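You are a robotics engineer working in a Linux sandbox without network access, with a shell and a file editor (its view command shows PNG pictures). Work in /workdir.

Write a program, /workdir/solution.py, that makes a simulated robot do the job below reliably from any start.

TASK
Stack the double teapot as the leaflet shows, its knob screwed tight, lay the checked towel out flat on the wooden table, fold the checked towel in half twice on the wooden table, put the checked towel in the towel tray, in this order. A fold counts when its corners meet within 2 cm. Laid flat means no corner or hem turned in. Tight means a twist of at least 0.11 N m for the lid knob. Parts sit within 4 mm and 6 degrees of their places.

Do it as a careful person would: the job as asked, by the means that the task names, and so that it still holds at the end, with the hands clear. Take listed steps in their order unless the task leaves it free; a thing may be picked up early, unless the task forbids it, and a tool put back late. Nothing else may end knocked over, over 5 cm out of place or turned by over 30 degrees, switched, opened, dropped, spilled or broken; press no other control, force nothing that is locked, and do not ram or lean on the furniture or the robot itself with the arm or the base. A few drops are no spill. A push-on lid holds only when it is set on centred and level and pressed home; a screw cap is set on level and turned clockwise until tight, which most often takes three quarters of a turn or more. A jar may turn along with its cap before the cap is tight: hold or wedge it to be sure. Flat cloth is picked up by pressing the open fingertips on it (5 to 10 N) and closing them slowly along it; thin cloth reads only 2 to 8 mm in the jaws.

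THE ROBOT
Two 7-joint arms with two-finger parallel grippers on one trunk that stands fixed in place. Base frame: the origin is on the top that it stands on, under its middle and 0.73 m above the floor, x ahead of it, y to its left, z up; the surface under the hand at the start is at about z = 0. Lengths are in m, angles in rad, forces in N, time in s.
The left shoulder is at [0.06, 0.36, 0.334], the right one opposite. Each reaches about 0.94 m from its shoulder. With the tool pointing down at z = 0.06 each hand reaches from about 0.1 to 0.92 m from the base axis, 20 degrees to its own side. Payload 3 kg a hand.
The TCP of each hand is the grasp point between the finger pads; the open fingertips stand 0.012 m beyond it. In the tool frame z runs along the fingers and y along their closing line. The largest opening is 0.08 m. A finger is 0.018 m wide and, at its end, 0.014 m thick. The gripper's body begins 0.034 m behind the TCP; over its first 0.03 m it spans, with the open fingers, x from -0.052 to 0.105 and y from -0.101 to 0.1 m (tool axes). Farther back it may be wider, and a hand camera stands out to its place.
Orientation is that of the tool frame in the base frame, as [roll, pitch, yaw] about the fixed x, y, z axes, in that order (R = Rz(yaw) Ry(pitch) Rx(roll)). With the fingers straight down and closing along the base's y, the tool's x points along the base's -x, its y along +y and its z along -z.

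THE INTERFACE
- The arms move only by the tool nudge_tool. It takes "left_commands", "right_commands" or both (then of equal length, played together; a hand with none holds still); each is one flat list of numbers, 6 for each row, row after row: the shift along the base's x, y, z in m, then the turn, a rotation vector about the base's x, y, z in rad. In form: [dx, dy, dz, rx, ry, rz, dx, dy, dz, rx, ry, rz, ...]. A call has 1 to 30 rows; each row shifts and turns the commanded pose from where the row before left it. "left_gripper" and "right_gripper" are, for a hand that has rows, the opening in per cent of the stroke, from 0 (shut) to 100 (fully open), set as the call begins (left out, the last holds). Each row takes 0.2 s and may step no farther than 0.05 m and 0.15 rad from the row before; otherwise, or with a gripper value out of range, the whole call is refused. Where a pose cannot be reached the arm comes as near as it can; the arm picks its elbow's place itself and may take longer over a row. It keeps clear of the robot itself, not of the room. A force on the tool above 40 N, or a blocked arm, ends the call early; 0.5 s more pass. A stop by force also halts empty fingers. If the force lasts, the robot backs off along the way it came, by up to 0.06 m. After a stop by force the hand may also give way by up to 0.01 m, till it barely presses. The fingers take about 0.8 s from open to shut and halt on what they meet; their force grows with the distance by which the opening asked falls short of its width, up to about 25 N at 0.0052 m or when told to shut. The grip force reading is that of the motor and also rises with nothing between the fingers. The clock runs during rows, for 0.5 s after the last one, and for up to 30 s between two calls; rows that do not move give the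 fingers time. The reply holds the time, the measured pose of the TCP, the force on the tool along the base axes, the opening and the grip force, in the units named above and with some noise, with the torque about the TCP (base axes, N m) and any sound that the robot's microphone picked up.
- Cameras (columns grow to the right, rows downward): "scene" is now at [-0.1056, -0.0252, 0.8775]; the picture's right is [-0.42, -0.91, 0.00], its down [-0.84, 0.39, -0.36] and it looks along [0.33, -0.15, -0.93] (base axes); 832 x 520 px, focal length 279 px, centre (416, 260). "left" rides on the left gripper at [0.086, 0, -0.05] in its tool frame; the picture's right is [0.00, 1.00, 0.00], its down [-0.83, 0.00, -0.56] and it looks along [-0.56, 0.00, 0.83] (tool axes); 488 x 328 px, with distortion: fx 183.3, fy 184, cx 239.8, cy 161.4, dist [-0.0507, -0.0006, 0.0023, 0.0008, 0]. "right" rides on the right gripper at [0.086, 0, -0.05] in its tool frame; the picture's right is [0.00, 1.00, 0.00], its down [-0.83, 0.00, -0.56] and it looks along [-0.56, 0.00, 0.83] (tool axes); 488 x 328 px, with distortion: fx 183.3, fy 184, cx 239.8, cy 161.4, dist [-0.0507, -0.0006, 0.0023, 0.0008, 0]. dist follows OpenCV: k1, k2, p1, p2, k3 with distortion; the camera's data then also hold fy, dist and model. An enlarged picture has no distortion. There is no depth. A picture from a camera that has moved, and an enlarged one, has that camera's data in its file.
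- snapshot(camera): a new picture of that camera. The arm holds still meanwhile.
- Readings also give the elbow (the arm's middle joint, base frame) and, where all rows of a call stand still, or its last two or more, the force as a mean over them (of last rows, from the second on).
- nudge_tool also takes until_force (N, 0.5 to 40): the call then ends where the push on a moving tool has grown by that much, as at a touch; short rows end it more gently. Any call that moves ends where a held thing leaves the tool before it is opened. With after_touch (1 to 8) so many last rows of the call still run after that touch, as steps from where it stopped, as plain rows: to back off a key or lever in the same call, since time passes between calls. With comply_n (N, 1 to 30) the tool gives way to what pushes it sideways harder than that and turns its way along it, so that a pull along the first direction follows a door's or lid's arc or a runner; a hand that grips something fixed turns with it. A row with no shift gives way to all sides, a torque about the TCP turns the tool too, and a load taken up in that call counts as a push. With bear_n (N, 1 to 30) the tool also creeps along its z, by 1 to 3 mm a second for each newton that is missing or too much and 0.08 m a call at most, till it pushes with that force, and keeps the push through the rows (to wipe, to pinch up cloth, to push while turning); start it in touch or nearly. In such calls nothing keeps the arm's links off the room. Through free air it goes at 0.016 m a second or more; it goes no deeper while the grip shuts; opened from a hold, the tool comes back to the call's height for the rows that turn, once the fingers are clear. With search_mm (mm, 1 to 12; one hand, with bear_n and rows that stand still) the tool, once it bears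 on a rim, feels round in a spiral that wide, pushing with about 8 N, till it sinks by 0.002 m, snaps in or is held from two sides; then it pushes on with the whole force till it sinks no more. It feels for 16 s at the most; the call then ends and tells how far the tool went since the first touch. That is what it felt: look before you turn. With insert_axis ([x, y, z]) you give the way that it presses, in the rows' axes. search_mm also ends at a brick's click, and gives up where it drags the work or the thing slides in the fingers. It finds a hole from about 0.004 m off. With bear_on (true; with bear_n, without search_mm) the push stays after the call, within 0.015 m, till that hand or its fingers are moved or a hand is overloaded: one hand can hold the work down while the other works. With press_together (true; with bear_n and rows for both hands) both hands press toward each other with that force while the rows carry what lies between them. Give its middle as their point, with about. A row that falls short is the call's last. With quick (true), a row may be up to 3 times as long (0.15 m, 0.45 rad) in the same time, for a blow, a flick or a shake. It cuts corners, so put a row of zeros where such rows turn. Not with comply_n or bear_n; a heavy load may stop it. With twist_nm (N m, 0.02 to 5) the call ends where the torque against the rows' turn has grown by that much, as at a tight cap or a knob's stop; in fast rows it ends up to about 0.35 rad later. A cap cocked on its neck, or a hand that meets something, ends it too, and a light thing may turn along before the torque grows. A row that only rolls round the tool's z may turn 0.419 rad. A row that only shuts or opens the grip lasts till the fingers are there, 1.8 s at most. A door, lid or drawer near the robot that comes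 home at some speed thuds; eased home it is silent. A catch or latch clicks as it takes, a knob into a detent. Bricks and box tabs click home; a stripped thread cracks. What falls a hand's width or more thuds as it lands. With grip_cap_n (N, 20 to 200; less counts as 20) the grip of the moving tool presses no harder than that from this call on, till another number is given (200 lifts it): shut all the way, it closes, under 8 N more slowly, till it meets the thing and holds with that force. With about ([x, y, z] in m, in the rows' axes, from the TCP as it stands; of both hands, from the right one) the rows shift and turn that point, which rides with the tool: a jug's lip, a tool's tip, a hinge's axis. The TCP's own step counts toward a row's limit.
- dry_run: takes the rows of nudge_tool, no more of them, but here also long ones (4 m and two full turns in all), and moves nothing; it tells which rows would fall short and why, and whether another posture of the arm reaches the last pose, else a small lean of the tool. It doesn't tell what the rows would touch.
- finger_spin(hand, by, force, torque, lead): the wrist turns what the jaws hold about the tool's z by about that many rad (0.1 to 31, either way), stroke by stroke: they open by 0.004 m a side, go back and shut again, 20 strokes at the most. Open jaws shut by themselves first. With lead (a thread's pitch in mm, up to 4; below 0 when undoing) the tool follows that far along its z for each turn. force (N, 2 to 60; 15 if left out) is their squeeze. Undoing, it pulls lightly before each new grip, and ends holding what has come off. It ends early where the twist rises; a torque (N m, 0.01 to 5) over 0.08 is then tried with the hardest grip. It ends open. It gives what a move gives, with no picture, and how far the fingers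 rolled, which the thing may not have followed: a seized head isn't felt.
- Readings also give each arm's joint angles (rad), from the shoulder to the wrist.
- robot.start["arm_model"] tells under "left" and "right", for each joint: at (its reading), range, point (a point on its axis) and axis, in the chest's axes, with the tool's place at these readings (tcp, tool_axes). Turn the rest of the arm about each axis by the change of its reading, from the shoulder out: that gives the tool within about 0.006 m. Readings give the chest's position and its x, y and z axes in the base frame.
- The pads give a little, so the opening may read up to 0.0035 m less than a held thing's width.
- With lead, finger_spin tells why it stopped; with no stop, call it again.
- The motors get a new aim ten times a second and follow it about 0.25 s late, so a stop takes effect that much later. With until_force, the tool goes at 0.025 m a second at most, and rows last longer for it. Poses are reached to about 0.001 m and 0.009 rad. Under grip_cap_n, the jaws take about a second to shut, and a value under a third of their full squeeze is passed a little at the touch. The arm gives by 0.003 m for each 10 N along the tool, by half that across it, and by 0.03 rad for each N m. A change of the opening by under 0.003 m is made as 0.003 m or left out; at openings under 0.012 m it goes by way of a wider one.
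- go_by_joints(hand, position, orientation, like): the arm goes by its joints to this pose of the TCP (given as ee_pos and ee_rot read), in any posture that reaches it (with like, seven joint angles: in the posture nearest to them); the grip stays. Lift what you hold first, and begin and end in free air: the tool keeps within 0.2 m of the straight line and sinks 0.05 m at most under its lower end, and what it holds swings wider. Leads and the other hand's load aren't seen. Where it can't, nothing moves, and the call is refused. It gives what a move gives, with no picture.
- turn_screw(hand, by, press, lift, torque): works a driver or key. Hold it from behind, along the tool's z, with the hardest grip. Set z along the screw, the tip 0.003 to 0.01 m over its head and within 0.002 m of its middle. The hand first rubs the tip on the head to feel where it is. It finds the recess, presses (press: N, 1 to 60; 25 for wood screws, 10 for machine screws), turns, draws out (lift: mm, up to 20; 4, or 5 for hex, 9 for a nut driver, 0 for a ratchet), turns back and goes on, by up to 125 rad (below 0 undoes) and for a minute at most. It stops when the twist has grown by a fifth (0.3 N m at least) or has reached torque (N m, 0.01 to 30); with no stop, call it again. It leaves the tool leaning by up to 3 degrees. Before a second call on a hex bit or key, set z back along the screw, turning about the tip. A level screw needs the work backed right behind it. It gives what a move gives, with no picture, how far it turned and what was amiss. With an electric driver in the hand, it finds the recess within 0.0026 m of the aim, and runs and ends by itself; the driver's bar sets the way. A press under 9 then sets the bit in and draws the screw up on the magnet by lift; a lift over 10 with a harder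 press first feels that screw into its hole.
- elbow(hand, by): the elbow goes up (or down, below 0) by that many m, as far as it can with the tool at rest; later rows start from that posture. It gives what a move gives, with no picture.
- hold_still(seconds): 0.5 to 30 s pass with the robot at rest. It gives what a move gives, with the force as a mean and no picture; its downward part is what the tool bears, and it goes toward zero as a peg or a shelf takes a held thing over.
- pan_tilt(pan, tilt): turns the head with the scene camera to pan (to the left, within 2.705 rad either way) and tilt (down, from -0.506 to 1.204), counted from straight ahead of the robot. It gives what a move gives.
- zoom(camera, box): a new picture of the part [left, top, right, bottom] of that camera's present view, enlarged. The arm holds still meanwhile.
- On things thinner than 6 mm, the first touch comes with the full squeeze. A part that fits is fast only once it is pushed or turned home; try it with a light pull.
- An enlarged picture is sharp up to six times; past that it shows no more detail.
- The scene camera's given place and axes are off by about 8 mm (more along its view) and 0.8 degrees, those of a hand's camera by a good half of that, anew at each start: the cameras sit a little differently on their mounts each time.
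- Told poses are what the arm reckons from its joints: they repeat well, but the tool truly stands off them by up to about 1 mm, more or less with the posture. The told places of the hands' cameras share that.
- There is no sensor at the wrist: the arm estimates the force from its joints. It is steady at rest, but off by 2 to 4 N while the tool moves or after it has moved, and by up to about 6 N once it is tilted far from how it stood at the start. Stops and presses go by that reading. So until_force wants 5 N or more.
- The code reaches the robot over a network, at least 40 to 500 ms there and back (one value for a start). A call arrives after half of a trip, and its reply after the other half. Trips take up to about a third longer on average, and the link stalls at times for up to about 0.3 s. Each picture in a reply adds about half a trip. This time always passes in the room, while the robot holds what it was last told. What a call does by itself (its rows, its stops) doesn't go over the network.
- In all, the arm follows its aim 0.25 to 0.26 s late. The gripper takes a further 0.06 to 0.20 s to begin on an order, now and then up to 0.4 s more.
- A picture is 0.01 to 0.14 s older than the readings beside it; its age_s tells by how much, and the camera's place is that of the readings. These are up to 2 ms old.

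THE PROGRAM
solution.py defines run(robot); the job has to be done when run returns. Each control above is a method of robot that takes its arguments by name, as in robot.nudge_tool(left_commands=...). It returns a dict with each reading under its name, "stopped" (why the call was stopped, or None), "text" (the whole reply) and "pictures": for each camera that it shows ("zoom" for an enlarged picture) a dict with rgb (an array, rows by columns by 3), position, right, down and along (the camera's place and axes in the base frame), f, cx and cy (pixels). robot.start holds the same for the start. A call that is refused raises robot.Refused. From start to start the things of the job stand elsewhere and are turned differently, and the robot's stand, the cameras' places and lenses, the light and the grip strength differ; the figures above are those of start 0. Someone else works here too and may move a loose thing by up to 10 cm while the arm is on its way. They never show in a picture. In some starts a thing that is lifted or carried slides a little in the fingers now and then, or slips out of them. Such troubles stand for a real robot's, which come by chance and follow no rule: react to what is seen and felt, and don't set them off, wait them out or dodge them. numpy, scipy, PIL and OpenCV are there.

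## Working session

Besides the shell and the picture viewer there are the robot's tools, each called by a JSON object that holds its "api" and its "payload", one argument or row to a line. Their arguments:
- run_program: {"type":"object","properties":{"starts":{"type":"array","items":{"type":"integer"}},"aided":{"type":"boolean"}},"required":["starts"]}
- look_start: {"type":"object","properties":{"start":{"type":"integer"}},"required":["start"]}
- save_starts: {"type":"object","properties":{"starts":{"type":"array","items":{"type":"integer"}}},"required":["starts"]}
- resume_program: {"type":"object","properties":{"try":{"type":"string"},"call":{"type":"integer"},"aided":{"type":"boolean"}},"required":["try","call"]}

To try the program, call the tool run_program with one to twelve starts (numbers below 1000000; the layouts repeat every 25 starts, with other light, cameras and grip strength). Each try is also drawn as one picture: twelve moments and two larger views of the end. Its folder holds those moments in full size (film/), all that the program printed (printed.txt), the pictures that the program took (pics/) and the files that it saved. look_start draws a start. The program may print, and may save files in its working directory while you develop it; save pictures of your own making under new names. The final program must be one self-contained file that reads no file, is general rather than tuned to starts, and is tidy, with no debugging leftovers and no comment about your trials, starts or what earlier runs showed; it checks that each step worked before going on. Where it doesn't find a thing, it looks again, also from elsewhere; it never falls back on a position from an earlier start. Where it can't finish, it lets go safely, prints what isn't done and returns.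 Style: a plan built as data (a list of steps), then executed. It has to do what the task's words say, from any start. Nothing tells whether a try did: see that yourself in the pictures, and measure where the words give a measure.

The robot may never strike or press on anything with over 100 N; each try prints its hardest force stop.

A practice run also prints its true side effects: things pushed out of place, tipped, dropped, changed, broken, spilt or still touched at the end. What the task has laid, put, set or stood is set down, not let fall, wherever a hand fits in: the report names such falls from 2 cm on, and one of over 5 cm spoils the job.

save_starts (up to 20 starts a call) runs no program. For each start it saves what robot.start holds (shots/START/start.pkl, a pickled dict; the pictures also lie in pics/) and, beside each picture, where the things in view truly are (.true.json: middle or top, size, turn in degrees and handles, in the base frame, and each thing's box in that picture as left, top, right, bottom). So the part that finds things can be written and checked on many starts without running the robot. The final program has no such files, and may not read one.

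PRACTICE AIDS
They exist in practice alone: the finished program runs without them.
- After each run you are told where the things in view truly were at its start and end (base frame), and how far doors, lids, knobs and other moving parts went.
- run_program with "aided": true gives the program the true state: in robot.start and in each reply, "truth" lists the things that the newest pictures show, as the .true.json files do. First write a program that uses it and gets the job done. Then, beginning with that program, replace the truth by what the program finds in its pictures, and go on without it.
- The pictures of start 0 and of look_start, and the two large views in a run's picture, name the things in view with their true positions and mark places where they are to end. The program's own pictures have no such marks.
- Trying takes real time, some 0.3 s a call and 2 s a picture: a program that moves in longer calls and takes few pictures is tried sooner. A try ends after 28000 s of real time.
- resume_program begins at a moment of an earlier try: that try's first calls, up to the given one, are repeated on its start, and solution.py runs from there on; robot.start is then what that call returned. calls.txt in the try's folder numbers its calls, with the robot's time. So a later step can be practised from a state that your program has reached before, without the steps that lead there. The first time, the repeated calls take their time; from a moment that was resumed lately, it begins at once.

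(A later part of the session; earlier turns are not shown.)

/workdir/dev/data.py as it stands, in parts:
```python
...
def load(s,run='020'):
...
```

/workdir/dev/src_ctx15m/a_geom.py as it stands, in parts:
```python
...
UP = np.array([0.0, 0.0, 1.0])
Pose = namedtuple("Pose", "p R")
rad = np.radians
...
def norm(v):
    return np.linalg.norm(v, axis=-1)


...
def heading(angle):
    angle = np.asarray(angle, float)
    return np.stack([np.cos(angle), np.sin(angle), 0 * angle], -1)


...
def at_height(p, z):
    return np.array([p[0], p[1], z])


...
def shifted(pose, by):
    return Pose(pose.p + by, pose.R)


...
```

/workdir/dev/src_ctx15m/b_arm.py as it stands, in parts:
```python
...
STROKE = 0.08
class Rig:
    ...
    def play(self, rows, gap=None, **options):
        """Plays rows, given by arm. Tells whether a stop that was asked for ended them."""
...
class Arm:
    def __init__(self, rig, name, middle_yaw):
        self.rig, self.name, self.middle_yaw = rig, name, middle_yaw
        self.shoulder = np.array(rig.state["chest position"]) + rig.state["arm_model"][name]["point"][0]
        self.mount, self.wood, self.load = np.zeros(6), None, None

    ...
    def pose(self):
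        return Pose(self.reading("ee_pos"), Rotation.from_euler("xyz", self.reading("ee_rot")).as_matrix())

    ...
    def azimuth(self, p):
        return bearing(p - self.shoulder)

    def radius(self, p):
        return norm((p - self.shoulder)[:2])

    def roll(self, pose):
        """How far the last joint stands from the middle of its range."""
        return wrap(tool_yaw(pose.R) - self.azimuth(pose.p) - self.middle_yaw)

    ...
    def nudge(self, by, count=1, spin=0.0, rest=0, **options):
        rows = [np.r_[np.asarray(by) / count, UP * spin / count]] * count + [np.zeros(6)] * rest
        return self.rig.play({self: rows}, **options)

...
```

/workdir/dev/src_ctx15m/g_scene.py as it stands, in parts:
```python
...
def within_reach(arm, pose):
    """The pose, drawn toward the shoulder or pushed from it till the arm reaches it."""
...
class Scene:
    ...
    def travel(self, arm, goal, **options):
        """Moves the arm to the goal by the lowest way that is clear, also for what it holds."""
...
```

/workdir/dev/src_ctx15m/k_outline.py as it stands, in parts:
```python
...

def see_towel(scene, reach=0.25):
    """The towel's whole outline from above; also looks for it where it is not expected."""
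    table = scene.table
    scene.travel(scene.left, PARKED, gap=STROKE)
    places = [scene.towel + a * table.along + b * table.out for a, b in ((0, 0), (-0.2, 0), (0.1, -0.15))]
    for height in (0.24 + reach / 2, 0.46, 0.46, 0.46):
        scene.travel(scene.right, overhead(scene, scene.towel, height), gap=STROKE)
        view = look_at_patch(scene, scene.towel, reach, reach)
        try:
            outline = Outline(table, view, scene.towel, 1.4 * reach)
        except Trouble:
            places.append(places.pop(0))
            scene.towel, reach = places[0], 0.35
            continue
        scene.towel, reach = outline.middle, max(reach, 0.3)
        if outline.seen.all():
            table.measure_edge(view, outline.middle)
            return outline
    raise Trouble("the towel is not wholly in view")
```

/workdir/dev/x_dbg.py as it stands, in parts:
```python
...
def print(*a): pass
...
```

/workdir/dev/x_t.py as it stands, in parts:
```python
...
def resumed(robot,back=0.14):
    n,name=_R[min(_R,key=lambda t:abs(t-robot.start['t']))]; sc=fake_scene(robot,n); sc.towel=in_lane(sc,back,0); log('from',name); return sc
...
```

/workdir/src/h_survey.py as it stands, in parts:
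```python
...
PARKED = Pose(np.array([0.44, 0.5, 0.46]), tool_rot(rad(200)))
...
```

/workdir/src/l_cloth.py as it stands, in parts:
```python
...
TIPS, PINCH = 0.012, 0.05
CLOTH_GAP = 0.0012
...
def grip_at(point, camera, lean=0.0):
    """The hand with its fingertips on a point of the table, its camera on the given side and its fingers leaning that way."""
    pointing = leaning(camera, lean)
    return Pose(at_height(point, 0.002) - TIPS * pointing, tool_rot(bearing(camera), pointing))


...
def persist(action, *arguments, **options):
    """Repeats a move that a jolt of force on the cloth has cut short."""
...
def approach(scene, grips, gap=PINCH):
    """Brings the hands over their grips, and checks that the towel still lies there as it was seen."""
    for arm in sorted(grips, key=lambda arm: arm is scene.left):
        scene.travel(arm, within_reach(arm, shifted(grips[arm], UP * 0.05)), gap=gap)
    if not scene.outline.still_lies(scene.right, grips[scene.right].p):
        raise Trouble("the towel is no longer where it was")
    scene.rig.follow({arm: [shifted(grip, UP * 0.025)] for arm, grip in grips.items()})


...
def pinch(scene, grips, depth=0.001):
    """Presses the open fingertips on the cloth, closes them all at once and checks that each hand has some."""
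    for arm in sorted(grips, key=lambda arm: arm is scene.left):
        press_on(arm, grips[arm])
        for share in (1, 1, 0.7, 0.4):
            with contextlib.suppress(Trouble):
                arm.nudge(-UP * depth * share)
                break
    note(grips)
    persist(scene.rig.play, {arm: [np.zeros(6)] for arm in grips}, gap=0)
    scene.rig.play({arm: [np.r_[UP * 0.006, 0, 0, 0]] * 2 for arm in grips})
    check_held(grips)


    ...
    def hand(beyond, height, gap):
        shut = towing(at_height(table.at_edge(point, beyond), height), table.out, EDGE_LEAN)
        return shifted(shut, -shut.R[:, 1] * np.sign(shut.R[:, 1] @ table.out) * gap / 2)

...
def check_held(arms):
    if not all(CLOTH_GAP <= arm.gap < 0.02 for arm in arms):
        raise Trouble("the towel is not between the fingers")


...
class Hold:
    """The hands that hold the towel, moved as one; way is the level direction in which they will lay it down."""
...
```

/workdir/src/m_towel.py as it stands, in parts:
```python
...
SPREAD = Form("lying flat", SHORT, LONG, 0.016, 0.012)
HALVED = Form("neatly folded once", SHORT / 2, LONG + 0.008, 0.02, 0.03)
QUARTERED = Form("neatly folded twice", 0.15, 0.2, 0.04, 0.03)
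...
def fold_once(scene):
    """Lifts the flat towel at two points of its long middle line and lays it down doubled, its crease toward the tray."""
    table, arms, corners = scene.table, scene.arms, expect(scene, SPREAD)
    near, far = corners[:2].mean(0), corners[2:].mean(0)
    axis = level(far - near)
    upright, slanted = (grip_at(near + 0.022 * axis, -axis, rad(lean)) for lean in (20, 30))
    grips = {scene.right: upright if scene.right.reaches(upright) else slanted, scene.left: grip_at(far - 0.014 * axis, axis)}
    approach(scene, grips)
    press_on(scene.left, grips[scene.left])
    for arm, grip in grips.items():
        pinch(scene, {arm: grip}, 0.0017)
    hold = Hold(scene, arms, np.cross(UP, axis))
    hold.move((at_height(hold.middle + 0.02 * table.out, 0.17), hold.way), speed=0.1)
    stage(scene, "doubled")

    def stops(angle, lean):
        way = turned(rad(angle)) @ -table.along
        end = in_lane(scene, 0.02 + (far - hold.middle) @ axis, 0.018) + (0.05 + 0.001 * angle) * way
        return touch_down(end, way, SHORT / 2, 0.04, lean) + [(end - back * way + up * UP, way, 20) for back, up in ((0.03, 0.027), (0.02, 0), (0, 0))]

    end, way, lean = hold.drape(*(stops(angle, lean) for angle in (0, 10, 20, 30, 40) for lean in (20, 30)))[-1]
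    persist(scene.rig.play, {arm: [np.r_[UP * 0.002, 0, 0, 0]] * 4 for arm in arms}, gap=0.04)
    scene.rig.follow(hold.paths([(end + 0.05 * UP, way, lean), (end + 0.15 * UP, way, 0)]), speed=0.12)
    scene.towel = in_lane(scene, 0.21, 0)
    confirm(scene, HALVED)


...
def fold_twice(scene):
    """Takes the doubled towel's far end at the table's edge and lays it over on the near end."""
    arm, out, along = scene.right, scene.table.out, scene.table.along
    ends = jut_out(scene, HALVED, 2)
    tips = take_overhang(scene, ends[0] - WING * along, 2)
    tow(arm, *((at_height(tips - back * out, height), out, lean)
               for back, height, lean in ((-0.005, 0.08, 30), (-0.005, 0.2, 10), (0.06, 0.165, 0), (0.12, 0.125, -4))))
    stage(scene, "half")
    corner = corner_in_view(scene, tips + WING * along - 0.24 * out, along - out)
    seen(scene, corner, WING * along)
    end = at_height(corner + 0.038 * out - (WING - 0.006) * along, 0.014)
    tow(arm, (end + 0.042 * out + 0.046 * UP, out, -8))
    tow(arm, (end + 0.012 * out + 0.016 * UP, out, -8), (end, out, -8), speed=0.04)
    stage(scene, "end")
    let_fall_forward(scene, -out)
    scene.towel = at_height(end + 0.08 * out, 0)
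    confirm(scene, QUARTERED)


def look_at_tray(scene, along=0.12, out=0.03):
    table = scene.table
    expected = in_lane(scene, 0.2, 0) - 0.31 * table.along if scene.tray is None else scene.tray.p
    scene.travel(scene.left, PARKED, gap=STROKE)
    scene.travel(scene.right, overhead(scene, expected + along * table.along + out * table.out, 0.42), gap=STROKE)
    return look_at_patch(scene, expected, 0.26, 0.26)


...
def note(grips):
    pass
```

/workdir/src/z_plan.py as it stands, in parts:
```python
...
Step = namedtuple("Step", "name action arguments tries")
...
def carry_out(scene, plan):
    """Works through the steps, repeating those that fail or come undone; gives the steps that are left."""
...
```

```bash
cd /workdir; grep -h "pinch" runs/1[1-5]*/log.txt | grep -o "[lr] [0-9.]* (F[-0-9]* z[-0-9.]*)" | wc -l
```

```text
158
```

```bash
cd /workdir; python - <<'E'
s=open('src/l_cloth.py').read()
s=s.replace("return Pose(at_height(point, 0.002) - TIPS * pointing,","return Pose(at_height(point, 0.002 + 0.008 * np.sin(lean)) - TIPS * pointing,")
s=s.replace('''                arm.nudge(-UP * depth * share)
                break
    note(grips)
    persist(scene.rig.play, {arm: [np.zeros(6)] for arm in grips}, gap=0)
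    scene.rig.play({arm: [np.r_[UP * 0.006, 0, 0, 0]] * 2 for arm in grips})
    check_held(grips)
''','''                arm.nudge(-UP * (depth * share + 0.0005 * min(arm.misses, 3)))
                break
    note(grips)
    persist(scene.rig.play, {arm: [np.r_[-UP * 0.0004, 0, 0, 0]] + [np.zeros(6)] * 4 for arm in grips}, gap=0)
    scene.rig.play({arm: [np.r_[UP * 0.006, 0, 0, 0]] * 2 for arm in grips})
    for arm in grips:
        arm.misses = arm.misses + 1 if arm.gap < CLOTH_GAP else 0
    check_held(grips)
''').replace('''closes them all at once and checks that each hand has some."""''','''closes them all at once and checks that each hand has some; a hand that missed presses harder."""''')
open('src/l_cloth.py','w').write(s)
s=open('src/b_arm.py').read()
s=s.replace("self.mount, self.wood, self.load = np.zeros(6), None, None","self.mount, self.wood, self.load, self.misses = np.zeros(6), None, None, 0")
open('src/b_arm.py','w').write(s)
E
ls runs/151_start6/pics runs/151_start3/pics | grep zoom.png | tr '\n' ' '; dev/rq 1.1 220,500,-20,440 151:6:36,68 151:3:35,68 2>&1 | tail -3
```

```text
004_zoom.png 008_zoom.png 035_zoom.png 039_zoom.png 069_zoom.png 071_zoom.png 080_zoom.png 083_zoom.png 093_zoom.png 096_zoom.png 097_zoom.png 100_zoom.png 106_zoom.png 108_zoom.png 123_zoom.png 126_zoom.png 129_zoom.png 132_zoom.png 140_zoom.png 142_zoom.png 152_zoom.png 154_zoom.png 160_zoom.png 166_zoom.png 004_zoom.png 008_zoom.png 037_zoom.png 041_zoom.png 071_zoom.png     base='/workdir/runs/%s_start%d/pics/%03d_zoom'%(run,st,int(c)); P=json.load(open(base+'.json')); P['rgb']=cv2.imread(base+'.png')[...,::-1].copy()
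                                                                                ~~~~^^^^^^^^^^^^^^
FileNotFoundError: [Errno 2] No such file or directory: '/workdir/runs/151_start6/pics/036_zoom.json'
```

```bash
cd /workdir; dev/rq 1.2 180,520,-30,440 151:6:37,71 151:3:35,69 2>&1 | tail -3
```

```text
6 71 [[279, -9], [400, -18], [406, 401], [271, 387]]
3 35 [[258, -10], [548, -7], [528, 382], [236, 381]]
3 69 [[328, -6], [474, -9], [471, 402], [328, 389]]
```

View /workdir/pics/m0.png

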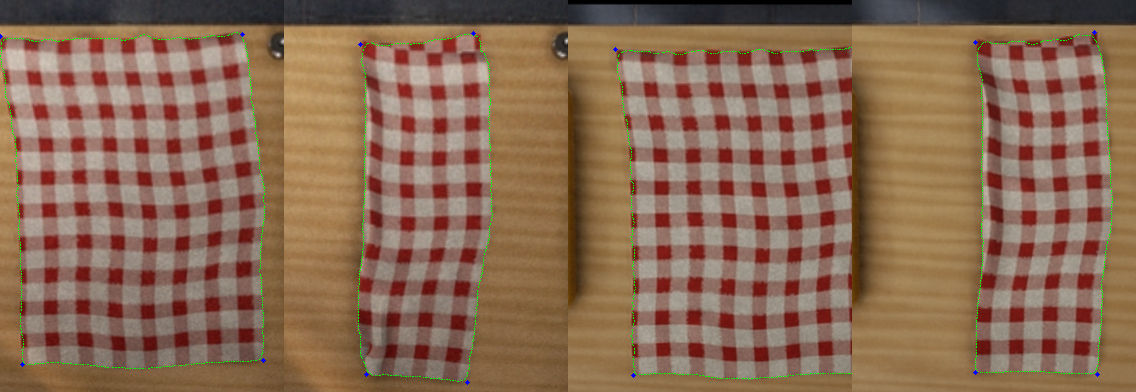

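```bash
cd /workdir; python - <<'E'
import json,glob,numpy as np,collections
R=collections.defaultdict(list)
for f in sorted(glob.glob('runs/1[1-9]*/data.json')):
    D=json.load(open(f)); L=D.get('look',[])
    for i,l in enumerate(L):
        C=np.array(l['C']); sd=np.linalg.norm(C-np.roll(C,1,0),axis=1)
        if sd.min()>280 and np.sort(sd)[2]>380:
            ax=C[0]+C[3]-C[1]-C[2]; ax/=np.linalg.norm(ax); m='%s:%.0f,%.0f'%(f[5:8],(C[0]-C[3])@ax,(C[1]-C[2])@ax)
            if i+1<len(L):
                E=np.array(L[i+1]['C'])
                if np.linalg.norm(E[0]-E[3])<50: m+='>%.0f,%.0f'%((E[0]-E[3])[1],(E[1]-E[2])[1])
            R[int(f.split('start')[1].split('/')[0])].append(m)
for k in sorted(R): print(k,*R[k])
E
```

```text
0 119:8,8 148:15,11>16,14
1 119:12,12 148:15,15>21,18
2 119:10,8 148:13,9 151:14,8
3 119:9,11 148:14,9>17,24 151:10,11>14,14
5 119:7,8 132:7,8>16,7 134:7,8 135:7,8 136:7,8>12,39 138:7,8>23,21 139:7,8>12,13 148:11,6>13,12 151:7,6
6 119:11,12 148:18,8 151:11,12>20,18
9 148:19,13>13,17
15 119:16,13 148:15,9 148:15,9>16,16 151:9,12>9,11
17 148:19,12>17,16
18 148:11,14 151:10,14>14,15
23 119:7,10 148:28,12>16,13 151:14,10>16,18
100 112:7,9 112:7,9 112:11,10 112:11,10 112:13,9 112:13,9 112:10,10 112:10,10 112:3,9
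101 112:9,10
104 112:10,9
105 112:8,6
109 112:9,9
112 112:16,11
119 112:7,13
```

```bash
cd /workdir; sed -i 's/corner + 0.038 \* out - (WING/corner + 0.042 * out - (WING/; s/SHORT \/ 2, LONG + 0.008, 0.02, 0.03)/SHORT \/ 2, LONG + 0.004, 0.032, 0.03)/' src/m_towel.py
./mx dev/x_w.py
```

```text
(no output)
```

{"api": "run_program", "payload": {
  "starts": [0,2,5,6,9,15,17,22,23],
  "aided": true
}}

```text
start 0: the program ran to its end; ended at 227 s after 120 calls; force stops 5, the hardest at 40 N; side effects: none; picture: runs/152_start0/film.png
truly, at the start (base frame, m): enamel kettle middle [0.559, -0.315, 0.06], turned 45.0 degrees; enamel teapot middle [0.643, -0.446, 0.05], turned 45.0 degrees; tea strainer middle [0.757, -0.478, 0.028], turned 127.0 degrees; teapot lid middle [0.852, -0.378, 0.02], turned 0.0 degrees; knob collar middle [0.612, -0.112, 0.004], turned 166.0 degrees; lid knob middle [0.751, -0.333, 0.02], turned -158.0 degrees; checked towel middle [0.356, -0.076, 0.01], its own corners [[0.54, -0.034, 0.001], [0.321, 0.109, 0.019], [0.355, -0.083, 0.014], [0.387, -0.279, 0.002]], 59% lying open; wooden table top [0.265, -0.251, 0.0], turned 135.0 degrees; towel tray top [0.182, 0.142, 0.004], turned 123.0 degrees; teapot leaflet middle [0.471, -0.629, 0.133], turned 139.0 degrees; drying board middle [0.622, -0.339, 0.005], turned 135.0 degrees
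truly, at the end (base frame, m): enamel kettle middle [0.559, -0.315, 0.06], turned 45.0 degrees; enamel teapot middle [0.643, -0.446, 0.05], turned 45.0 degrees; tea strainer middle [0.757, -0.478, 0.028], turned 127.0 degrees; teapot lid middle [0.852, -0.378, 0.02], turned 0.0 degrees; knob collar middle [0.612, -0.112, 0.004], turned 166.0 degrees; lid knob middle [0.751, -0.333, 0.02], turned -158.0 degrees; checked towel middle [0.398, -0.072, 0.004], its own corners [[0.586, 0.044, -0.005], [0.308, -0.245, 0.001], [0.297, -0.262, 0.001], [0.584, 0.007, -0.001]], 53% lying open; wooden table top [0.265, -0.251, 0.0], turned 135.0 degrees; towel tray top [0.182, 0.142, 0.004], turned 123.0 degrees

start 2: the program ran to its end; ended at 146 s after 62 calls; force stops 3, the hardest at 40 N; side effects: none; picture: runs/152_start2/film.png
truly, at the start (base frame, m): enamel kettle middle [0.396, -0.524, 0.06], turned 0.0 degrees; enamel teapot middle [0.364, -0.676, 0.05], turned 0.0 degrees; tea strainer middle [0.519, -0.755, 0.032], turned 6.0 degrees; teapot lid middle [0.598, -0.668, 0.026], turned 81.0 degrees; knob collar middle [0.569, -0.51, 0.014], turned -161.0 degrees; lid knob middle [0.58, -0.424, 0.01], turned 43.0 degrees; checked towel middle [0.437, -0.214, 0.01], its own corners [[0.56, -0.356, 0.001], [0.588, -0.083, 0.001], [0.429, -0.217, 0.013], [0.272, -0.336, 0.002]], 59% lying open; wooden table top [0.21, -0.265, 0.0], turned 90.0 degrees; towel tray top [0.352, 0.113, 0.004], turned 65.0 degrees; teapot leaflet middle [0.09, -0.705, 0.133], turned 93.0 degrees; towel tray middle [0.352, 0.113, 0.015], turned 65.0 degrees
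truly, at the end (base frame, m): enamel kettle middle [0.396, -0.524, 0.06], turned 0.0 degrees; enamel teapot middle [0.364, -0.676, 0.05], turned 0.0 degrees; tea strainer middle [0.519, -0.755, 0.032], turned 6.0 degrees; teapot lid middle [0.598, -0.668, 0.026], turned 81.0 degrees; knob collar middle [0.569, -0.51, 0.014], turned -161.0 degrees; lid knob middle [0.58, -0.424, 0.01], turned 43.0 degrees; checked towel middle [0.386, -0.245, 0.001], its own corners [[0.587, -0.088, 0.001], [0.191, -0.102, 0.001], [0.191, -0.388, 0.001], [0.584, -0.38, 0.001]], 100% lying open; wooden table top [0.21, -0.265, 0.0], turned 90.0 degrees; towel tray top [0.352, 0.113, 0.004], turned 65.0 degrees; towel tray middle [0.352, 0.113, 0.015], turned 65.0 degrees; drying board middle [0.425, -0.586, 0.005], turned 90.0 degrees

start 5: the program ran to its end; ended at 289 s after 138 calls; force stops 3, the hardest at 40 N; side effects: none; picture: runs/152_start5/film.png
truly, at the start (base frame, m): enamel kettle middle [0.559, -0.315, 0.06], turned 45.0 degrees; enamel teapot middle [0.733, -0.476, 0.045], turned 49.0 degrees; tea strainer middle [0.85, -0.352, 0.032], turned -153.0 degrees; teapot lid middle [0.762, -0.23, 0.026], turned 89.0 degrees; knob collar middle [0.516, -0.124, 0.004], turned 52.0 degrees; lid knob middle [0.677, -0.117, 0.01], turned -78.0 degrees; checked towel middle [0.387, -0.03, 0.01], its own corners [[0.573, -0.005, 0.001], [0.36, 0.169, 0.001], [0.385, -0.038, 0.012], [0.399, -0.235, 0.002]], 60% lying open; wooden table top [0.265, -0.251, 0.0], turned 135.0 degrees; towel tray top [0.156, 0.129, 0.004], turned 133.0 degrees; teapot leaflet middle [0.49, -0.661, 0.133], turned 138.0 degrees; drying board middle [0.622,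 -0.339, 0.005], turned 135.0 degrees
truly, at the end (base frame, m): enamel kettle middle [0.559, -0.315, 0.06], turned 45.0 degrees; enamel teapot middle [0.733, -0.476, 0.045], turned 49.0 degrees; tea strainer middle [0.85, -0.352, 0.032], turned -153.0 degrees; teapot lid middle [0.762, -0.23, 0.026], turned 89.0 degrees; knob collar middle [0.556, -0.105, 0.004], turned -14.0 degrees; lid knob middle [0.677, -0.117, 0.01], turned -78.0 degrees; checked towel middle [0.18, 0.12, 0.01], its own corners [[0.197, 0.229, 0.01], [0.224, 0.221, 0.005], [0.214, 0.244, 0.005], [0.194, 0.23, 0.01]], 28% lying open; wooden table top [0.265, -0.251, 0.0], turned 135.0 degrees; towel tray top [0.168, 0.141, 0.004], turned 133.0 degrees; towel tray middle [0.168, 0.141, 0.015], turned 133.0 degrees

start 6: the program ran to its end; ended at 102 s after 42 calls; force stops 3, the hardest at 40 N; side effects: none; picture: runs/152_start6/film.png
truly, at the start (base frame, m): enamel kettle middle [0.559, -0.315, 0.06], turned 45.0 degrees; enamel teapot middle [0.746, -0.462, 0.045], turned 141.0 degrees; tea strainer middle [0.779, -0.324, 0.038], turned -160.0 degrees; teapot lid middle [0.716, -0.271, 0.03], turned 135.0 degrees; knob collar middle [0.638, -0.092, 0.004], turned 46.0 degrees; lid knob middle [0.743, -0.208, 0.01], turned -8.0 degrees; checked towel middle [0.325, -0.135, 0.01], its own corners [[0.512, -0.127, 0.001], [0.317, 0.065, 0.001], [0.323, -0.143, 0.013], [0.317, -0.34, 0.002]], 60% lying open; wooden table top [0.265, -0.251, 0.0], turned 135.0 degrees; towel tray top [0.171, 0.154, 0.004], turned 120.0 degrees; teapot leaflet middle [0.456, -0.608, 0.133], turned 137.0 degrees; drying board middle [0.622, -0.339, 0.005], turned 135.0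 degrees
truly, at the end (base frame, m): enamel kettle middle [0.559, -0.315, 0.06], turned 45.0 degrees; enamel teapot middle [0.746, -0.462, 0.045], turned 141.0 degrees; tea strainer middle [0.779, -0.324, 0.038], turned -160.0 degrees; teapot lid middle [0.716, -0.271, 0.03], turned 135.0 degrees; knob collar middle [0.638, -0.092, 0.004], turned 46.0 degrees; lid knob middle [0.743, -0.208, 0.01], turned -8.0 degrees; checked towel middle [0.381, -0.094, 0.001], its own corners [[0.414, 0.159, 0.001], [0.145, -0.124, 0.001], [0.339, -0.335, 0.001], [0.615, -0.053, 0.001]], 99% lying open; wooden table top [0.265, -0.251, 0.0], turned 135.0 degrees; towel tray top [0.171, 0.154, 0.004], turned 120.0 degrees; towel tray middle [0.171, 0.154, 0.015], turned 120.0 degrees; drying board middle [0.622, -0.339, 0.005], turned 135.0 degrees; teapot leaflet middle [0.456, -0.608, 0.133], turned 137.0 degrees

start 9: the program ran to its end; ended at 120 s after 53 calls; force stops 3, the hardest at 40 N; side effects: none; picture: runs/152_start9/film.png
truly, at the start (base frame, m): enamel kettle middle [0.523, -0.28, 0.06], turned 45.0 degrees; enamel teapot middle [0.608, -0.411, 0.05], turned 45.0 degrees; tea strainer middle [0.743, -0.435, 0.028], turned 123.0 degrees; teapot lid middle [0.653, -0.172, 0.03], turned -129.0 degrees; knob collar middle [0.801, -0.359, 0.004], turned 76.0 degrees; lid knob middle [0.719, -0.314, 0.02], turned 67.0 degrees; checked towel middle [0.354, -0.063, 0.01], its own corners [[0.539, -0.028, 0.001], [0.317, 0.134, 0.001], [0.353, -0.07, 0.013], [0.375, -0.267, 0.002]], 59% lying open; wooden table top [0.23, -0.216, 0.0], turned 135.0 degrees; towel tray top [0.164, 0.176, 0.004], turned 123.0 degrees; teapot leaflet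 middle [0.409, -0.563, 0.133], turned 140.0 degrees; drying board middle [0.587, -0.304, 0.005], turned 135.0 degrees
truly, at the end (base frame, m): enamel kettle middle [0.523, -0.28, 0.06], turned 45.0 degrees; enamel teapot middle [0.608, -0.411, 0.05], turned 45.0 degrees; tea strainer middle [0.743, -0.435, 0.028], turned 123.0 degrees; teapot lid middle [0.653, -0.172, 0.03], turned -129.0 degrees; knob collar middle [0.801, -0.359, 0.004], turned 76.0 degrees; lid knob middle [0.719, -0.314, 0.02], turned 67.0 degrees; checked towel middle [0.404, -0.172, 0.01], its own corners [[0.527, -0.024, 0.001], [0.259, -0.25, 0.018], [0.255, -0.295, 0.006], [0.555, -0.062, 0.001]], 33% lying open; wooden table top [0.23, -0.216, 0.0], turned 135.0 degrees; towel tray top [0.164, 0.176, 0.004], turned 123.0 degrees; drying board middle [0.587, -0.304, 0.005], turned 135.0 degrees; teapot leaflet middle [0.409, -0.563, 0.133], turned 140.0 degrees; towel tray middle [0.164, 0.176, 0.015], turned 123.0 degrees

start 15: the program ran to its end; ended at 226 s after 98 calls; force stops 4, the hardest at 40 N; side effects: none; picture: runs/152_start15/film.png
truly, at the start (base frame, m): enamel kettle middle [0.558, -0.316, 0.06], turned 45.0 degrees; enamel teapot middle [0.643, -0.446, 0.05], turned 45.0 degrees; tea strainer middle [0.787, -0.465, 0.028], turned 79.0 degrees; teapot lid middle [0.863, -0.323, 0.021], turned -40.0 degrees; knob collar middle [0.723, -0.301, 0.014], turned -117.0 degrees; lid knob middle [0.848, -0.405, 0.01], turned 138.0 degrees; checked towel middle [0.343, -0.125, 0.01], its own corners [[0.531, -0.137, 0.001], [0.357, 0.075, 0.001], [0.34, -0.132, 0.013], [0.314, -0.327, 0.002]], 60% lying open; wooden table top [0.265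, -0.251, 0.0], turned 135.0 degrees; towel tray top [0.172, 0.162, 0.004], turned 152.0 degrees; drying board middle [0.622, -0.339, 0.005], turned 135.0 degrees; teapot leaflet middle [0.463, -0.623, 0.133], turned 127.0 degrees
truly, at the end (base frame, m): enamel kettle middle [0.558, -0.316, 0.06], turned 45.0 degrees; enamel teapot middle [0.643, -0.446, 0.05], turned 45.0 degrees; tea strainer middle [0.787, -0.465, 0.028], turned 79.0 degrees; teapot lid middle [0.863, -0.323, 0.021], turned -40.0 degrees; knob collar middle [0.723, -0.301, 0.014], turned -117.0 degrees; lid knob middle [0.848, -0.405, 0.01], turned 138.0 degrees; checked towel middle [0.419, -0.026, 0.007], its own corners [[0.529, -0.042, 0.004], [0.477, -0.017, 0.007], [0.541, -0.084, 0.001], [0.526, -0.039, 0.002]], 28% lying open; wooden table top [0.265, -0.251, 0.0], turned 135.0 degrees; towel tray top [0.172, 0.162, 0.004], turned 152.0 degrees

start 17: the program ran to its end; ended at 122 s after 54 calls; force stops 2, the hardest at 40 N; side effects: none; picture: runs/152_start17/film.png
truly, at the start (base frame, m): enamel kettle middle [0.559, -0.315, 0.06], turned 45.0 degrees; enamel teapot middle [0.643, -0.446, 0.05], turned 45.0 degrees; tea strainer middle [0.81, -0.436, 0.028], turned 46.0 degrees; teapot lid middle [0.711, -0.206, 0.03], turned -113.0 degrees; knob collar middle [0.843, -0.371, 0.004], turned -67.0 degrees; lid knob middle [0.615, -0.077, 0.01], turned 43.0 degrees; checked towel middle [0.365, -0.117, 0.01], its own corners [[0.553, -0.107, 0.001], [0.354, 0.083, 0.001], [0.363, -0.124, 0.013], [0.361, -0.322, 0.002]], 59% lying open; wooden table top [0.265, -0.251, 0.0], turned 135.0 degrees; towel tray top [0.168, 0.143, 0.004], turned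 126.0 degrees; teapot leaflet middle [0.456, -0.652, 0.133], turned 125.0 degrees; drying board middle [0.622, -0.339, 0.005], turned 135.0 degrees
truly, at the end (base frame, m): enamel kettle middle [0.559, -0.315, 0.06], turned 45.0 degrees; enamel teapot middle [0.643, -0.446, 0.05], turned 45.0 degrees; tea strainer middle [0.81, -0.436, 0.028], turned 46.0 degrees; teapot lid middle [0.711, -0.206, 0.03], turned -113.0 degrees; knob collar middle [0.843, -0.371, 0.004], turned -67.0 degrees; lid knob middle [0.615, -0.077, 0.01], turned 43.0 degrees; checked towel middle [0.373, -0.114, 0.001], its own corners [[0.418, 0.138, 0.001], [0.133, -0.14, 0.001], [0.331, -0.353, 0.001], [0.603, -0.071, 0.001]], 100% lying open; wooden table top [0.265, -0.251, 0.0], turned 135.0 degrees; towel tray top [0.168, 0.143, 0.004], turned 126.0 degrees

start 22: the program ran to its end; ended at 113 s after 52 calls; force stops 0; side effects: none; picture: runs/152_start22/film.png
truly, at the start (base frame, m): enamel kettle middle [0.57, -0.386, 0.06], turned 46.0 degrees; enamel teapot middle [0.658, -0.515, 0.05], turned 46.0 degrees; tea strainer middle [0.864, -0.374, 0.028], turned 30.0 degrees; teapot lid middle [0.727, -0.338, 0.03], turned 136.0 degrees; knob collar middle [0.816, -0.602, 0.004], turned 1.0 degrees; lid knob middle [0.605, -0.183, 0.01], turned 104.0 degrees; checked towel middle [0.352, -0.211, 0.01], its own corners [[0.537, -0.18, 0.001], [0.318, -0.013, 0.001], [0.351, -0.219, 0.013], [0.37, -0.415, 0.002]], 60% lying open; wooden table top [0.265, -0.322, 0.0], turned 135.0 degrees; towel tray top [0.175, 0.12, 0.004], turned 137.0 degrees; teapot leaflet middle [0.481, -0.71, 0.133], turned 143.0 degrees
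truly, at the end (base frame, m): enamel kettle middle [0.57, -0.386, 0.06], turned 46.0 degrees; enamel teapot middle [0.658, -0.515, 0.05], turned 46.0 degrees; tea strainer middle [0.864, -0.374, 0.028], turned 30.0 degrees; teapot lid middle [0.727, -0.338, 0.03], turned 136.0 degrees; knob collar middle [0.816, -0.602, 0.004], turned 1.0 degrees; lid knob middle [0.605, -0.183, 0.01], turned 104.0 degrees; checked towel middle [0.389, -0.157, 0.002], its own corners [[0.506, 0.024, 0.005], [0.396, -0.354, 0.001], [0.4, -0.37, 0.001], [0.517, 0.005, -0.001]], 55% lying open; wooden table top [0.265, -0.322, 0.0], turned 135.0 degrees; towel tray top [0.175, 0.12, 0.004], turned 137.0 degrees; towel tray middle [0.175, 0.12, 0.015], turned 137.0 degrees; drying board middle [0.635, -0.409, 0.005], turned 136.0 degrees; teapot leaflet middle [0.481, -0.71, 0.133], turned 143.0 degrees

start 23: the program ran to its end; ended at 97 s after 45 calls; force stops 4, the hardest at 40 N; side effects: none; picture: runs/152_start23/film.png
truly, at the start (base frame, m): enamel kettle middle [0.559, -0.315, 0.06], turned 45.0 degrees; enamel teapot middle [0.67, -0.473, 0.05], turned 134.0 degrees; tea strainer middle [0.779, -0.373, 0.038], turned -96.0 degrees; teapot lid middle [0.716, -0.271, 0.03], turned 135.0 degrees; knob collar middle [0.849, -0.328, 0.009], turned 47.0 degrees; lid knob middle [0.605, -0.122, 0.01], turned -45.0 degrees; checked towel middle [0.322, -0.095, 0.01], its own corners [[0.51, -0.102, 0.001], [0.33, 0.105, 0.002], [0.319, -0.102, 0.013], [0.298, -0.298, 0.002]], 58% lying open; wooden table top [0.265, -0.251, 0.0], turned 135.0 degrees; towel tray top [0.154, 0.147, 0.004], turned 129.0 degrees; teapot leaflet middle [0.408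, -0.585, 0.133], turned 136.0 degrees; drying board middle [0.622, -0.339, 0.005], turned 135.0 degrees
truly, at the end (base frame, m): enamel kettle middle [0.559, -0.315, 0.06], turned 45.0 degrees; enamel teapot middle [0.67, -0.473, 0.05], turned 134.0 degrees; tea strainer middle [0.779, -0.373, 0.038], turned -96.0 degrees; teapot lid middle [0.716, -0.271, 0.03], turned 135.0 degrees; knob collar middle [0.849, -0.328, 0.009], turned 47.0 degrees; lid knob middle [0.605, -0.122, 0.01], turned -45.0 degrees; checked towel middle [0.37, -0.097, 0.001], its own corners [[0.407, 0.156, 0.001], [0.133, -0.123, 0.001], [0.324, -0.335, 0.001], [0.605, -0.06, 0.001]], 99% lying open; wooden table top [0.265, -0.251, 0.0], turned 135.0 degrees; towel tray top [0.154, 0.147, 0.004], turned 129.0 degrees; towel tray middle [0.154, 0.147, 0.015], turned 129.0 degrees; drying board middle [0.622, -0.339, 0.005], turned 135.0 degrees; teapot leaflet middle [0.408, -0.585, 0.133], turned 136.0 degrees
```

```bash
cd /workdir; ./sm 152 170 | sed 's/see \.03[0-9]* \[[ 0-9]*\] mis [0-9]* //g; s/ z\[[ 0-9]*\]//g'
```

```text
0: !! lay | is not between the fingers c0-14; pinch l 2.6 r 2.8; see .1130 [289 389 298 395] mis 12 c48 o1.0 t0.007 z [1 1]; pinch r 7.4; pinch l 2.6; see .0588 [136 435 116 395] mis 38 c75 F1 [-25,26,4] [-4,20,0] e413; slide [-3,48,0]; see .0596 [138 375 158 409] mis 33 c84 F1 [-25,28,-4] [-5,21,0] e414; slide [6,-51,0]; see .0596 [141 422 112 405] mis 39 c93 F1 [-25,27,4] [-5,21,0] e414; slide [-5,60,0]; see .0596 [133 379 158 410] mis 32 c102 F1 [-25,26,-3] [-5,19,0] e413; slide [5,-52,0]; see .0596 [136 422 114 406] mis 38 c111 F1 [-25,26,4] [-5,21,0] e413; slide [-4,59,0]; see .0598 [139 375 160 413] mis 34 c120 F1 [-25,28,-4] [-4,20,0] e413; !! fold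 again | does not lie at the table's edge c75-120; 
15: pinch l 2.8 r 2.8; see .1133 [288 392 288 390] mis 14 c27 o1.0 t0.006 z [1 1]; pinch r 1.8; pinch l 2.8; see .0576 [123 405 139 396] mis 18 c53 F1 [-6,18,-2] [-28,69,14] e413; slide [-3,45,0]; see .0573 [124 397 153 405] mis 15 c62 F1 [-5,16,-10] [-26,69,18] e413; c84 F2 91 [[11,31,4],[-8,91,8],[0,0,1],[11,37,3]] z28; slide [-67,121,0]; c98 F2 92 [[-38,21,4],[-93,2,7],[0,0,1],[-42,21,2]] z34; !! turn_about | is not neatly folded twice c84-98; 
17: pinch l 3.8 r 2.6; see .1151 [293 366 305 394] mis 33 c28 o0.98 t0.012 z [1 1]; !! lay | is not lying flat c0-28; see .1150 [293 403 269 393] mis 34 c31 o0.98 t0.012 z [1 1]; pinch l 1.9 r 1.7; see .1145 [293 386 290 400] mis 15 c54 o1.0 t0.013 z [1 1]; !! lay | is not lying flat c28-54; 
2: slide [-96,16,0]; slide [-20,-12,0]; pinch l 2.3 r 3.0; see .1142 [291 391 294 397] mis 12 c46 o0.99 t0.007 z [1 1]; !! fold once | is not between the fingers c46-58; 
22: pinch l 2.4 r 3.0; see .1143 [288 394 294 395] mis 14 c26 o1.0 t0.007 z [1 1]; pinch r 2.7; pinch l 2.7; call 47 ['right(row 13: joint 4 at its end (1 is at the shoulder); short by 0.017 m and 0.'] [0.3057, -0.3199, 0.0711]; !! fold once | the left arm falls short c26-47; call 48 ["right(row 3: the arm would meet the robot's body; short by 0.01 m and 0.105 rad)"] [0.3139, -0.3123, 0.0542]; !! backing off | the right arm falls short c47-48; 
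23: pinch l 3.0 r 2.6; see .1122 [288 390 287 390] mis 15 c28 o0.99 t0.008 z [1 1]; !! fold once | is not between the fingers c28-41; 
5: pinch l 2.7 r 2.9; see .1134 [289 390 292 395] mis 10 c26 o0.98 t0.011 z [1 1]; pinch r 7.6; pinch l 2.7; see .0575 [138 408 144 379] mis 25 c52 F1 [-2,12,0] [-24,11,0] e413; slide [5,57,0]; see .0592 [141 407 148 396] mis 43 c61 F1 [-3,11,0] [-22,8,0] e413; c83 F2 28 [[-1,22,7],[-22,6,1],[0,0,1],[2,22,5]] z38; slide [-88,107,0]; c97 F2 32 [[-1,-25,6],[24,-6,1],[0,0,1],[-3,-24,4]] z34; c103 F2 32 [[-1,-25,6],[24,-6,1],[0,0,1],[-3,-24,4]] z34; slide [0,69,0]; c112 F2 32 [[-3,-23,6],[23,-4,0],[0,0,-6],[-4,-23,5]] z32; 
6: pinch l 2.6 r 2.6; see .1142 [291 389 290 399] mis 13 c26 o1.0 t0.007 z [1 1]; !! fold once | is not between the fingers c26-38; 
9: pinch l 2.8 r 2.2; see .1161 [290 390 285 417] mis 24 c26 o0.99 t0.01 z [1 2]; pinch r 1.7; pinch l 2.0; call 46 in row 4 (left hand): the held thing left the tool; the commanded pose i [] [0.2815, -0.2536, 0.1404]; !! fold once | stopped in row 4 (left hand): the held thing left the tool; the commanded pose is now the c26-46; 
```

```bash
cd /workdir; cat > dev/pj <<'E'
#!/usr/bin/env python
# pj RUN starts : z, force and gap of each hand through its pinches
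import sys,re,numpy as np
for st in sys.argv[2].split(','):
    d='/workdir/runs/%s_start%s/'%(sys.argv[1],st); J=[np.array(l.split(),float) for l in open(d+'joints.txt')]; sp={int(l.split()[-1]) for l in open(d+'log.txt') if 'spike' in l}
    for h,(iz,ig,iF) in dict(L=(17,27,29),R=(20,28,30)).items():
        cur=[]; 
        for a,b in zip(J,J[1:]):
            low=b[iz]<0.0225 and (cur or 0.45<b[ig]<0.55)
            if low: cur.append('%.0f/%.0f%s%s'%(1000*b[iz],b[iF],'' if b[ig]>0.48 else 'g%.1f'%(100*b[ig]),'!'*(int(b[0]) in sp)))
            elif cur:
                if any('g' in c for c in cur): print(st,h,'c%d'%b[0],*cur,'-> %.1f'%(100*b[ig]))
                cur=[]
E
chmod +x dev/pj; dev/pj 152 0,2,5,6,9,15,22,23 | awk '$2=="R" || $1==9'; echo; dev/pj 151 1,3,6,18,23 | grep R;  dev/pj 148 0,1,3,5,9,17,22,23 | grep R | awk 'NR%2==0'
```

```text
0 R c14 14/1 14/2 14/0 14/-0 14/0 14/0g0.8 -> 0.8
0 R c35 14/1 14/-0! 14/4 14/1 14/1 14/4g2.8 -> 2.8
0 R c61 16/2 16/6! 17/1! 17/2! 16/2 16/4g8.0! 16/4g8.0 -> 7.4
2 R c33 13/4 13/16 14/6 14/5 14/8g3.0 -> 3.0
2 R c58 16/24 17/1! 17/1! 16/30 17/2g0.0! 16/2g0.0 -> 0.0
5 R c13 14/5 14/5 14/3 14/3 14/6g2.9 -> 2.9
5 R c38 16/2 17/4! 17/3! 16/2! 15/8 16/2g7.6 -> 7.6
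6 R c13 15/0 14/14 14/1 14/2 15/1g2.6 -> 2.6
6 R c38 16/35 17/0! 17/-0! 16/26 17/0g22.9! 16/0g0.0 -> 0.0
9 L c13 15/-1 14/1 14/3g2.8 -> 2.8
9 L c42 15/0 15/-0 15/-1! 15/0! 15/-0 15/-1! 15/-0 15/-0 15/2 14/4 14/5g2.0 -> 2.0
9 R c13 14/2 14/2 14/1 14/1 14/4g2.2 -> 2.2
9 R c38 16/1 17/1! 17/1! 16/9 16/5g23.5! 17/2g1.7 -> 1.7
15 R c14 14/-1 14/5 15/0! 14/0 14/0 14/15g2.8 -> 2.8
15 R c39 16/35 17/-2! 16/-1! 16/-1 17/-2g1.8! 16/-1g1.8 -> 1.8
22 R c13 15/2 14/4 14/1 15/1 14/1g3.0 -> 3.0
22 R c35 16/2 16/9 16/10g3.0 -> 2.7
23 R c13 14/4 14/3 14/0 14/-0 14/6g2.6 -> 2.6
23 R c41 16/-2 17/-1! 16/4! 16/0! 16/-1 16/-1g9.2! 16/-2g0.7 -> 0.7

1 R c13 15/3 15/7 15/2 15/2 16/2g2.4 -> 2.4
1 R c40 16/7 17/1! 17/2! 17/2! 17/3 18/-0g2.1 -> 2.1
3 R c13 14/0 14/2 14/-1 14/-1 14/-2g2.7 -> 2.7
3 R c38 16/4 17/3! 16/-1! 17/1! 16/9 16/2g2.3 -> 2.3
6 R c14 15/0 14/7 15/1! 14/3 14/3 15/0g3.0 -> 3.0
6 R c39 16/3 17/0! 17/0! 17/-1! 17/1! 16/3g2.6 -> 2.2
18 R c13 14/-1 14/10 14/-1 14/0 14/1g2.7 -> 2.7
18 R c36 16/3 16/0 16/2g32.8! 16/1g2.3 -> 2.3
23 R c13 14/2 14/1 14/3 14/2 14/-0g2.6 -> 2.6
23 R c40 16/-0 16/-1! 16/2! 16/-0! 16/17 16/6g1.9 -> 1.9
0 R c51 14/0 14/2 14/0 14/0 14/-0g2.6 -> 2.6
1 R c13 15/3 15/3 15/3 15/2 16/2g2.4 -> 2.4
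3 R c26 14/1 14/8 13/4! 14/1 14/1 14/1g2.3 -> 2.3
5 R c13 14/5 14/5 14/4 14/4 14/3g2.9 -> 2.9
9 R c25 14/3 14/4 15/1 15/1 15/1g2.0 -> 2.0
17 R c26 14/1 14/1! 14/2 14/2 14/2 14/1g2.6 -> 2.6
22 R c27 15/3 14/2 14/0! 14/1 14/2 14/4g2.4! 15/1g2.4 -> 2.4
23 R c13 14/2 14/4 14/19 14/5 14/4g2.6 -> 2.6
```

```bash
cd /workdir; python - <<'E'
s=open('src/m_towel.py').read()
a=s.index('    upright, slanted'); b=s.index('    hold = Hold(scene, arms, np.cross(UP, axis))')
s=s[:a]+'''    grips = {scene.right: grip_at(far - 0.014 * axis, -axis), scene.left: grip_at(near + 0.018 * axis, axis)}
    approach(scene, grips)
    pinch(scene, grips)
'''+s[b:]
s=s.replace("stops(angle, lean) for angle in (0, 10, 20, 30, 40) for lean in (20, 30)","stops(angle, lean) for angle in (0, 10, -10, 20) for lean in (20, 30, 40)")
s=s.replace("(0.05 + 0.001 * angle)","(0.05 + 0.001 * abs(angle))")
s=s.replace("(end + 0.15 * UP, way, 0)]), speed=0.12)","(end + 0.1 * UP, way, lean)]), speed=0.12)")
s=s.replace("    scene.travel(scene.left, PARKED, gap=STROKE)\n","    park_left(scene)\n")
open('src/m_towel.py','w').write(s)
s=open('src/k_outline.py').read()
s=s.replace("    scene.travel(scene.left, PARKED, gap=STROKE)\n","    park_left(scene)\n")
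s=s.replace('''def see_towel(''','''def drawn_in(arm, pose):
    """The pose drawn well toward the arm's shoulder, clear of the other hand."""
    return Pose(at_height(arm.shoulder + 0.4 * heading(arm.azimuth(pose.p) + rad(10)), max(pose.p[2], 0.16)), pose.R)


def park_left(scene):
    arm = scene.left
    if arm.radius(arm.pose.p) > 0.45:
        scene.travel(arm, drawn_in(arm, arm.pose), gap=STROKE)
    if norm(arm.pose.p - PARKED.p) > 0.01:
        scene.travel(arm, PARKED, gap=STROKE)


def see_towel(''')
open('src/k_outline.py','w').write(s)
s=open('src/l_cloth.py').read()
s=s.replace('''    for arm in sorted(grips, key=lambda arm: arm is scene.left):
        scene.travel(arm, within_reach(arm, shifted(grips[arm], UP * 0.05)), gap=gap)
''','''    for arm in sorted(grips, key=lambda arm: arm is scene.left):
        above = within_reach(arm, shifted(grips[arm], UP * 0.05))
        if arm is scene.left:
            scene.travel(arm, drawn_in(arm, above), gap=gap)
        scene.travel(arm, above, gap=gap)
''')
open('src/l_cloth.py','w').write(s)
E
echo "152:2:46 152:22:26 152:6:26 152:23:28 152:9:26 152:15:27 152:0:48 152:5:26" > /tmp/p; for a in $(cat /tmp/p); do IFS=: read r s c <<< "$a"; echo $a $(grep -c . runs/${r}_start$s/calls.txt) $(grep zoom runs/${r}_start$s/calls.txt | awk '{printf "%s ",$1}'); done; grep -n "_N\[0\]" dev/x_dbg.py | head -3
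```

```text
152:2:46 62 3 5 13 15 23 26 46 49
152:22:26 52 3 6 26 29
152:6:26 42 3 6 26 29
152:23:28 45 3 6 28 31
152:9:26 53 3 6 26 29
152:15:27 98 3 6 27 30 53 55 62 64 73 75 76 79 84 86 98
152:0:48 120 3 6 24 27 48 51 75 77 84 86 93 95 102 104 111 113 120
152:5:26 138 3 6 26 29 52 54 61 63 72 74 75 78 83 85 97 100 103 105 112 114 123 125 133 138
27:    r = _call(self, control, **kw); _N[0] += 1; _N[1] += control == 'zoom'
28:    if 'right_joint angles' in r: __import__('builtins').print(_N[0],*np.round(np.r_[r['left_joint angles'],r['right_joint angles'],r['left_ee_pos'],r['right_ee_pos'],r['left_elbow'],r['right_elbow'],r['left_finger_gap']*10,r['right_finger_gap']*10,r['left_wrist_force'][2],r['right_wrist_force'][2]],3),file=_JL,flush=True)
31:    if r['stopped'] and 'limit at 40' in r['stopped']: log('   spike',r['stopped'][8:28],_N[0])
```

```bash
cd /workdir; echo "152:2:46 152:22:26 152:6:26 152:23:28 152:9:26 152:15:27 152:0:48 152:5:26" >> dev/points.txt
cat > dev/x_e.py <<'E'
def run(robot):
    sc=resumed(robot,0.22); carry_out(sc,[Step(f.__name__,f,(),1) for f in (fold_once,fold_twice,turn_about,put_in_tray)])
E
./mx dev/x_w.py
```

```text
(no output)
```

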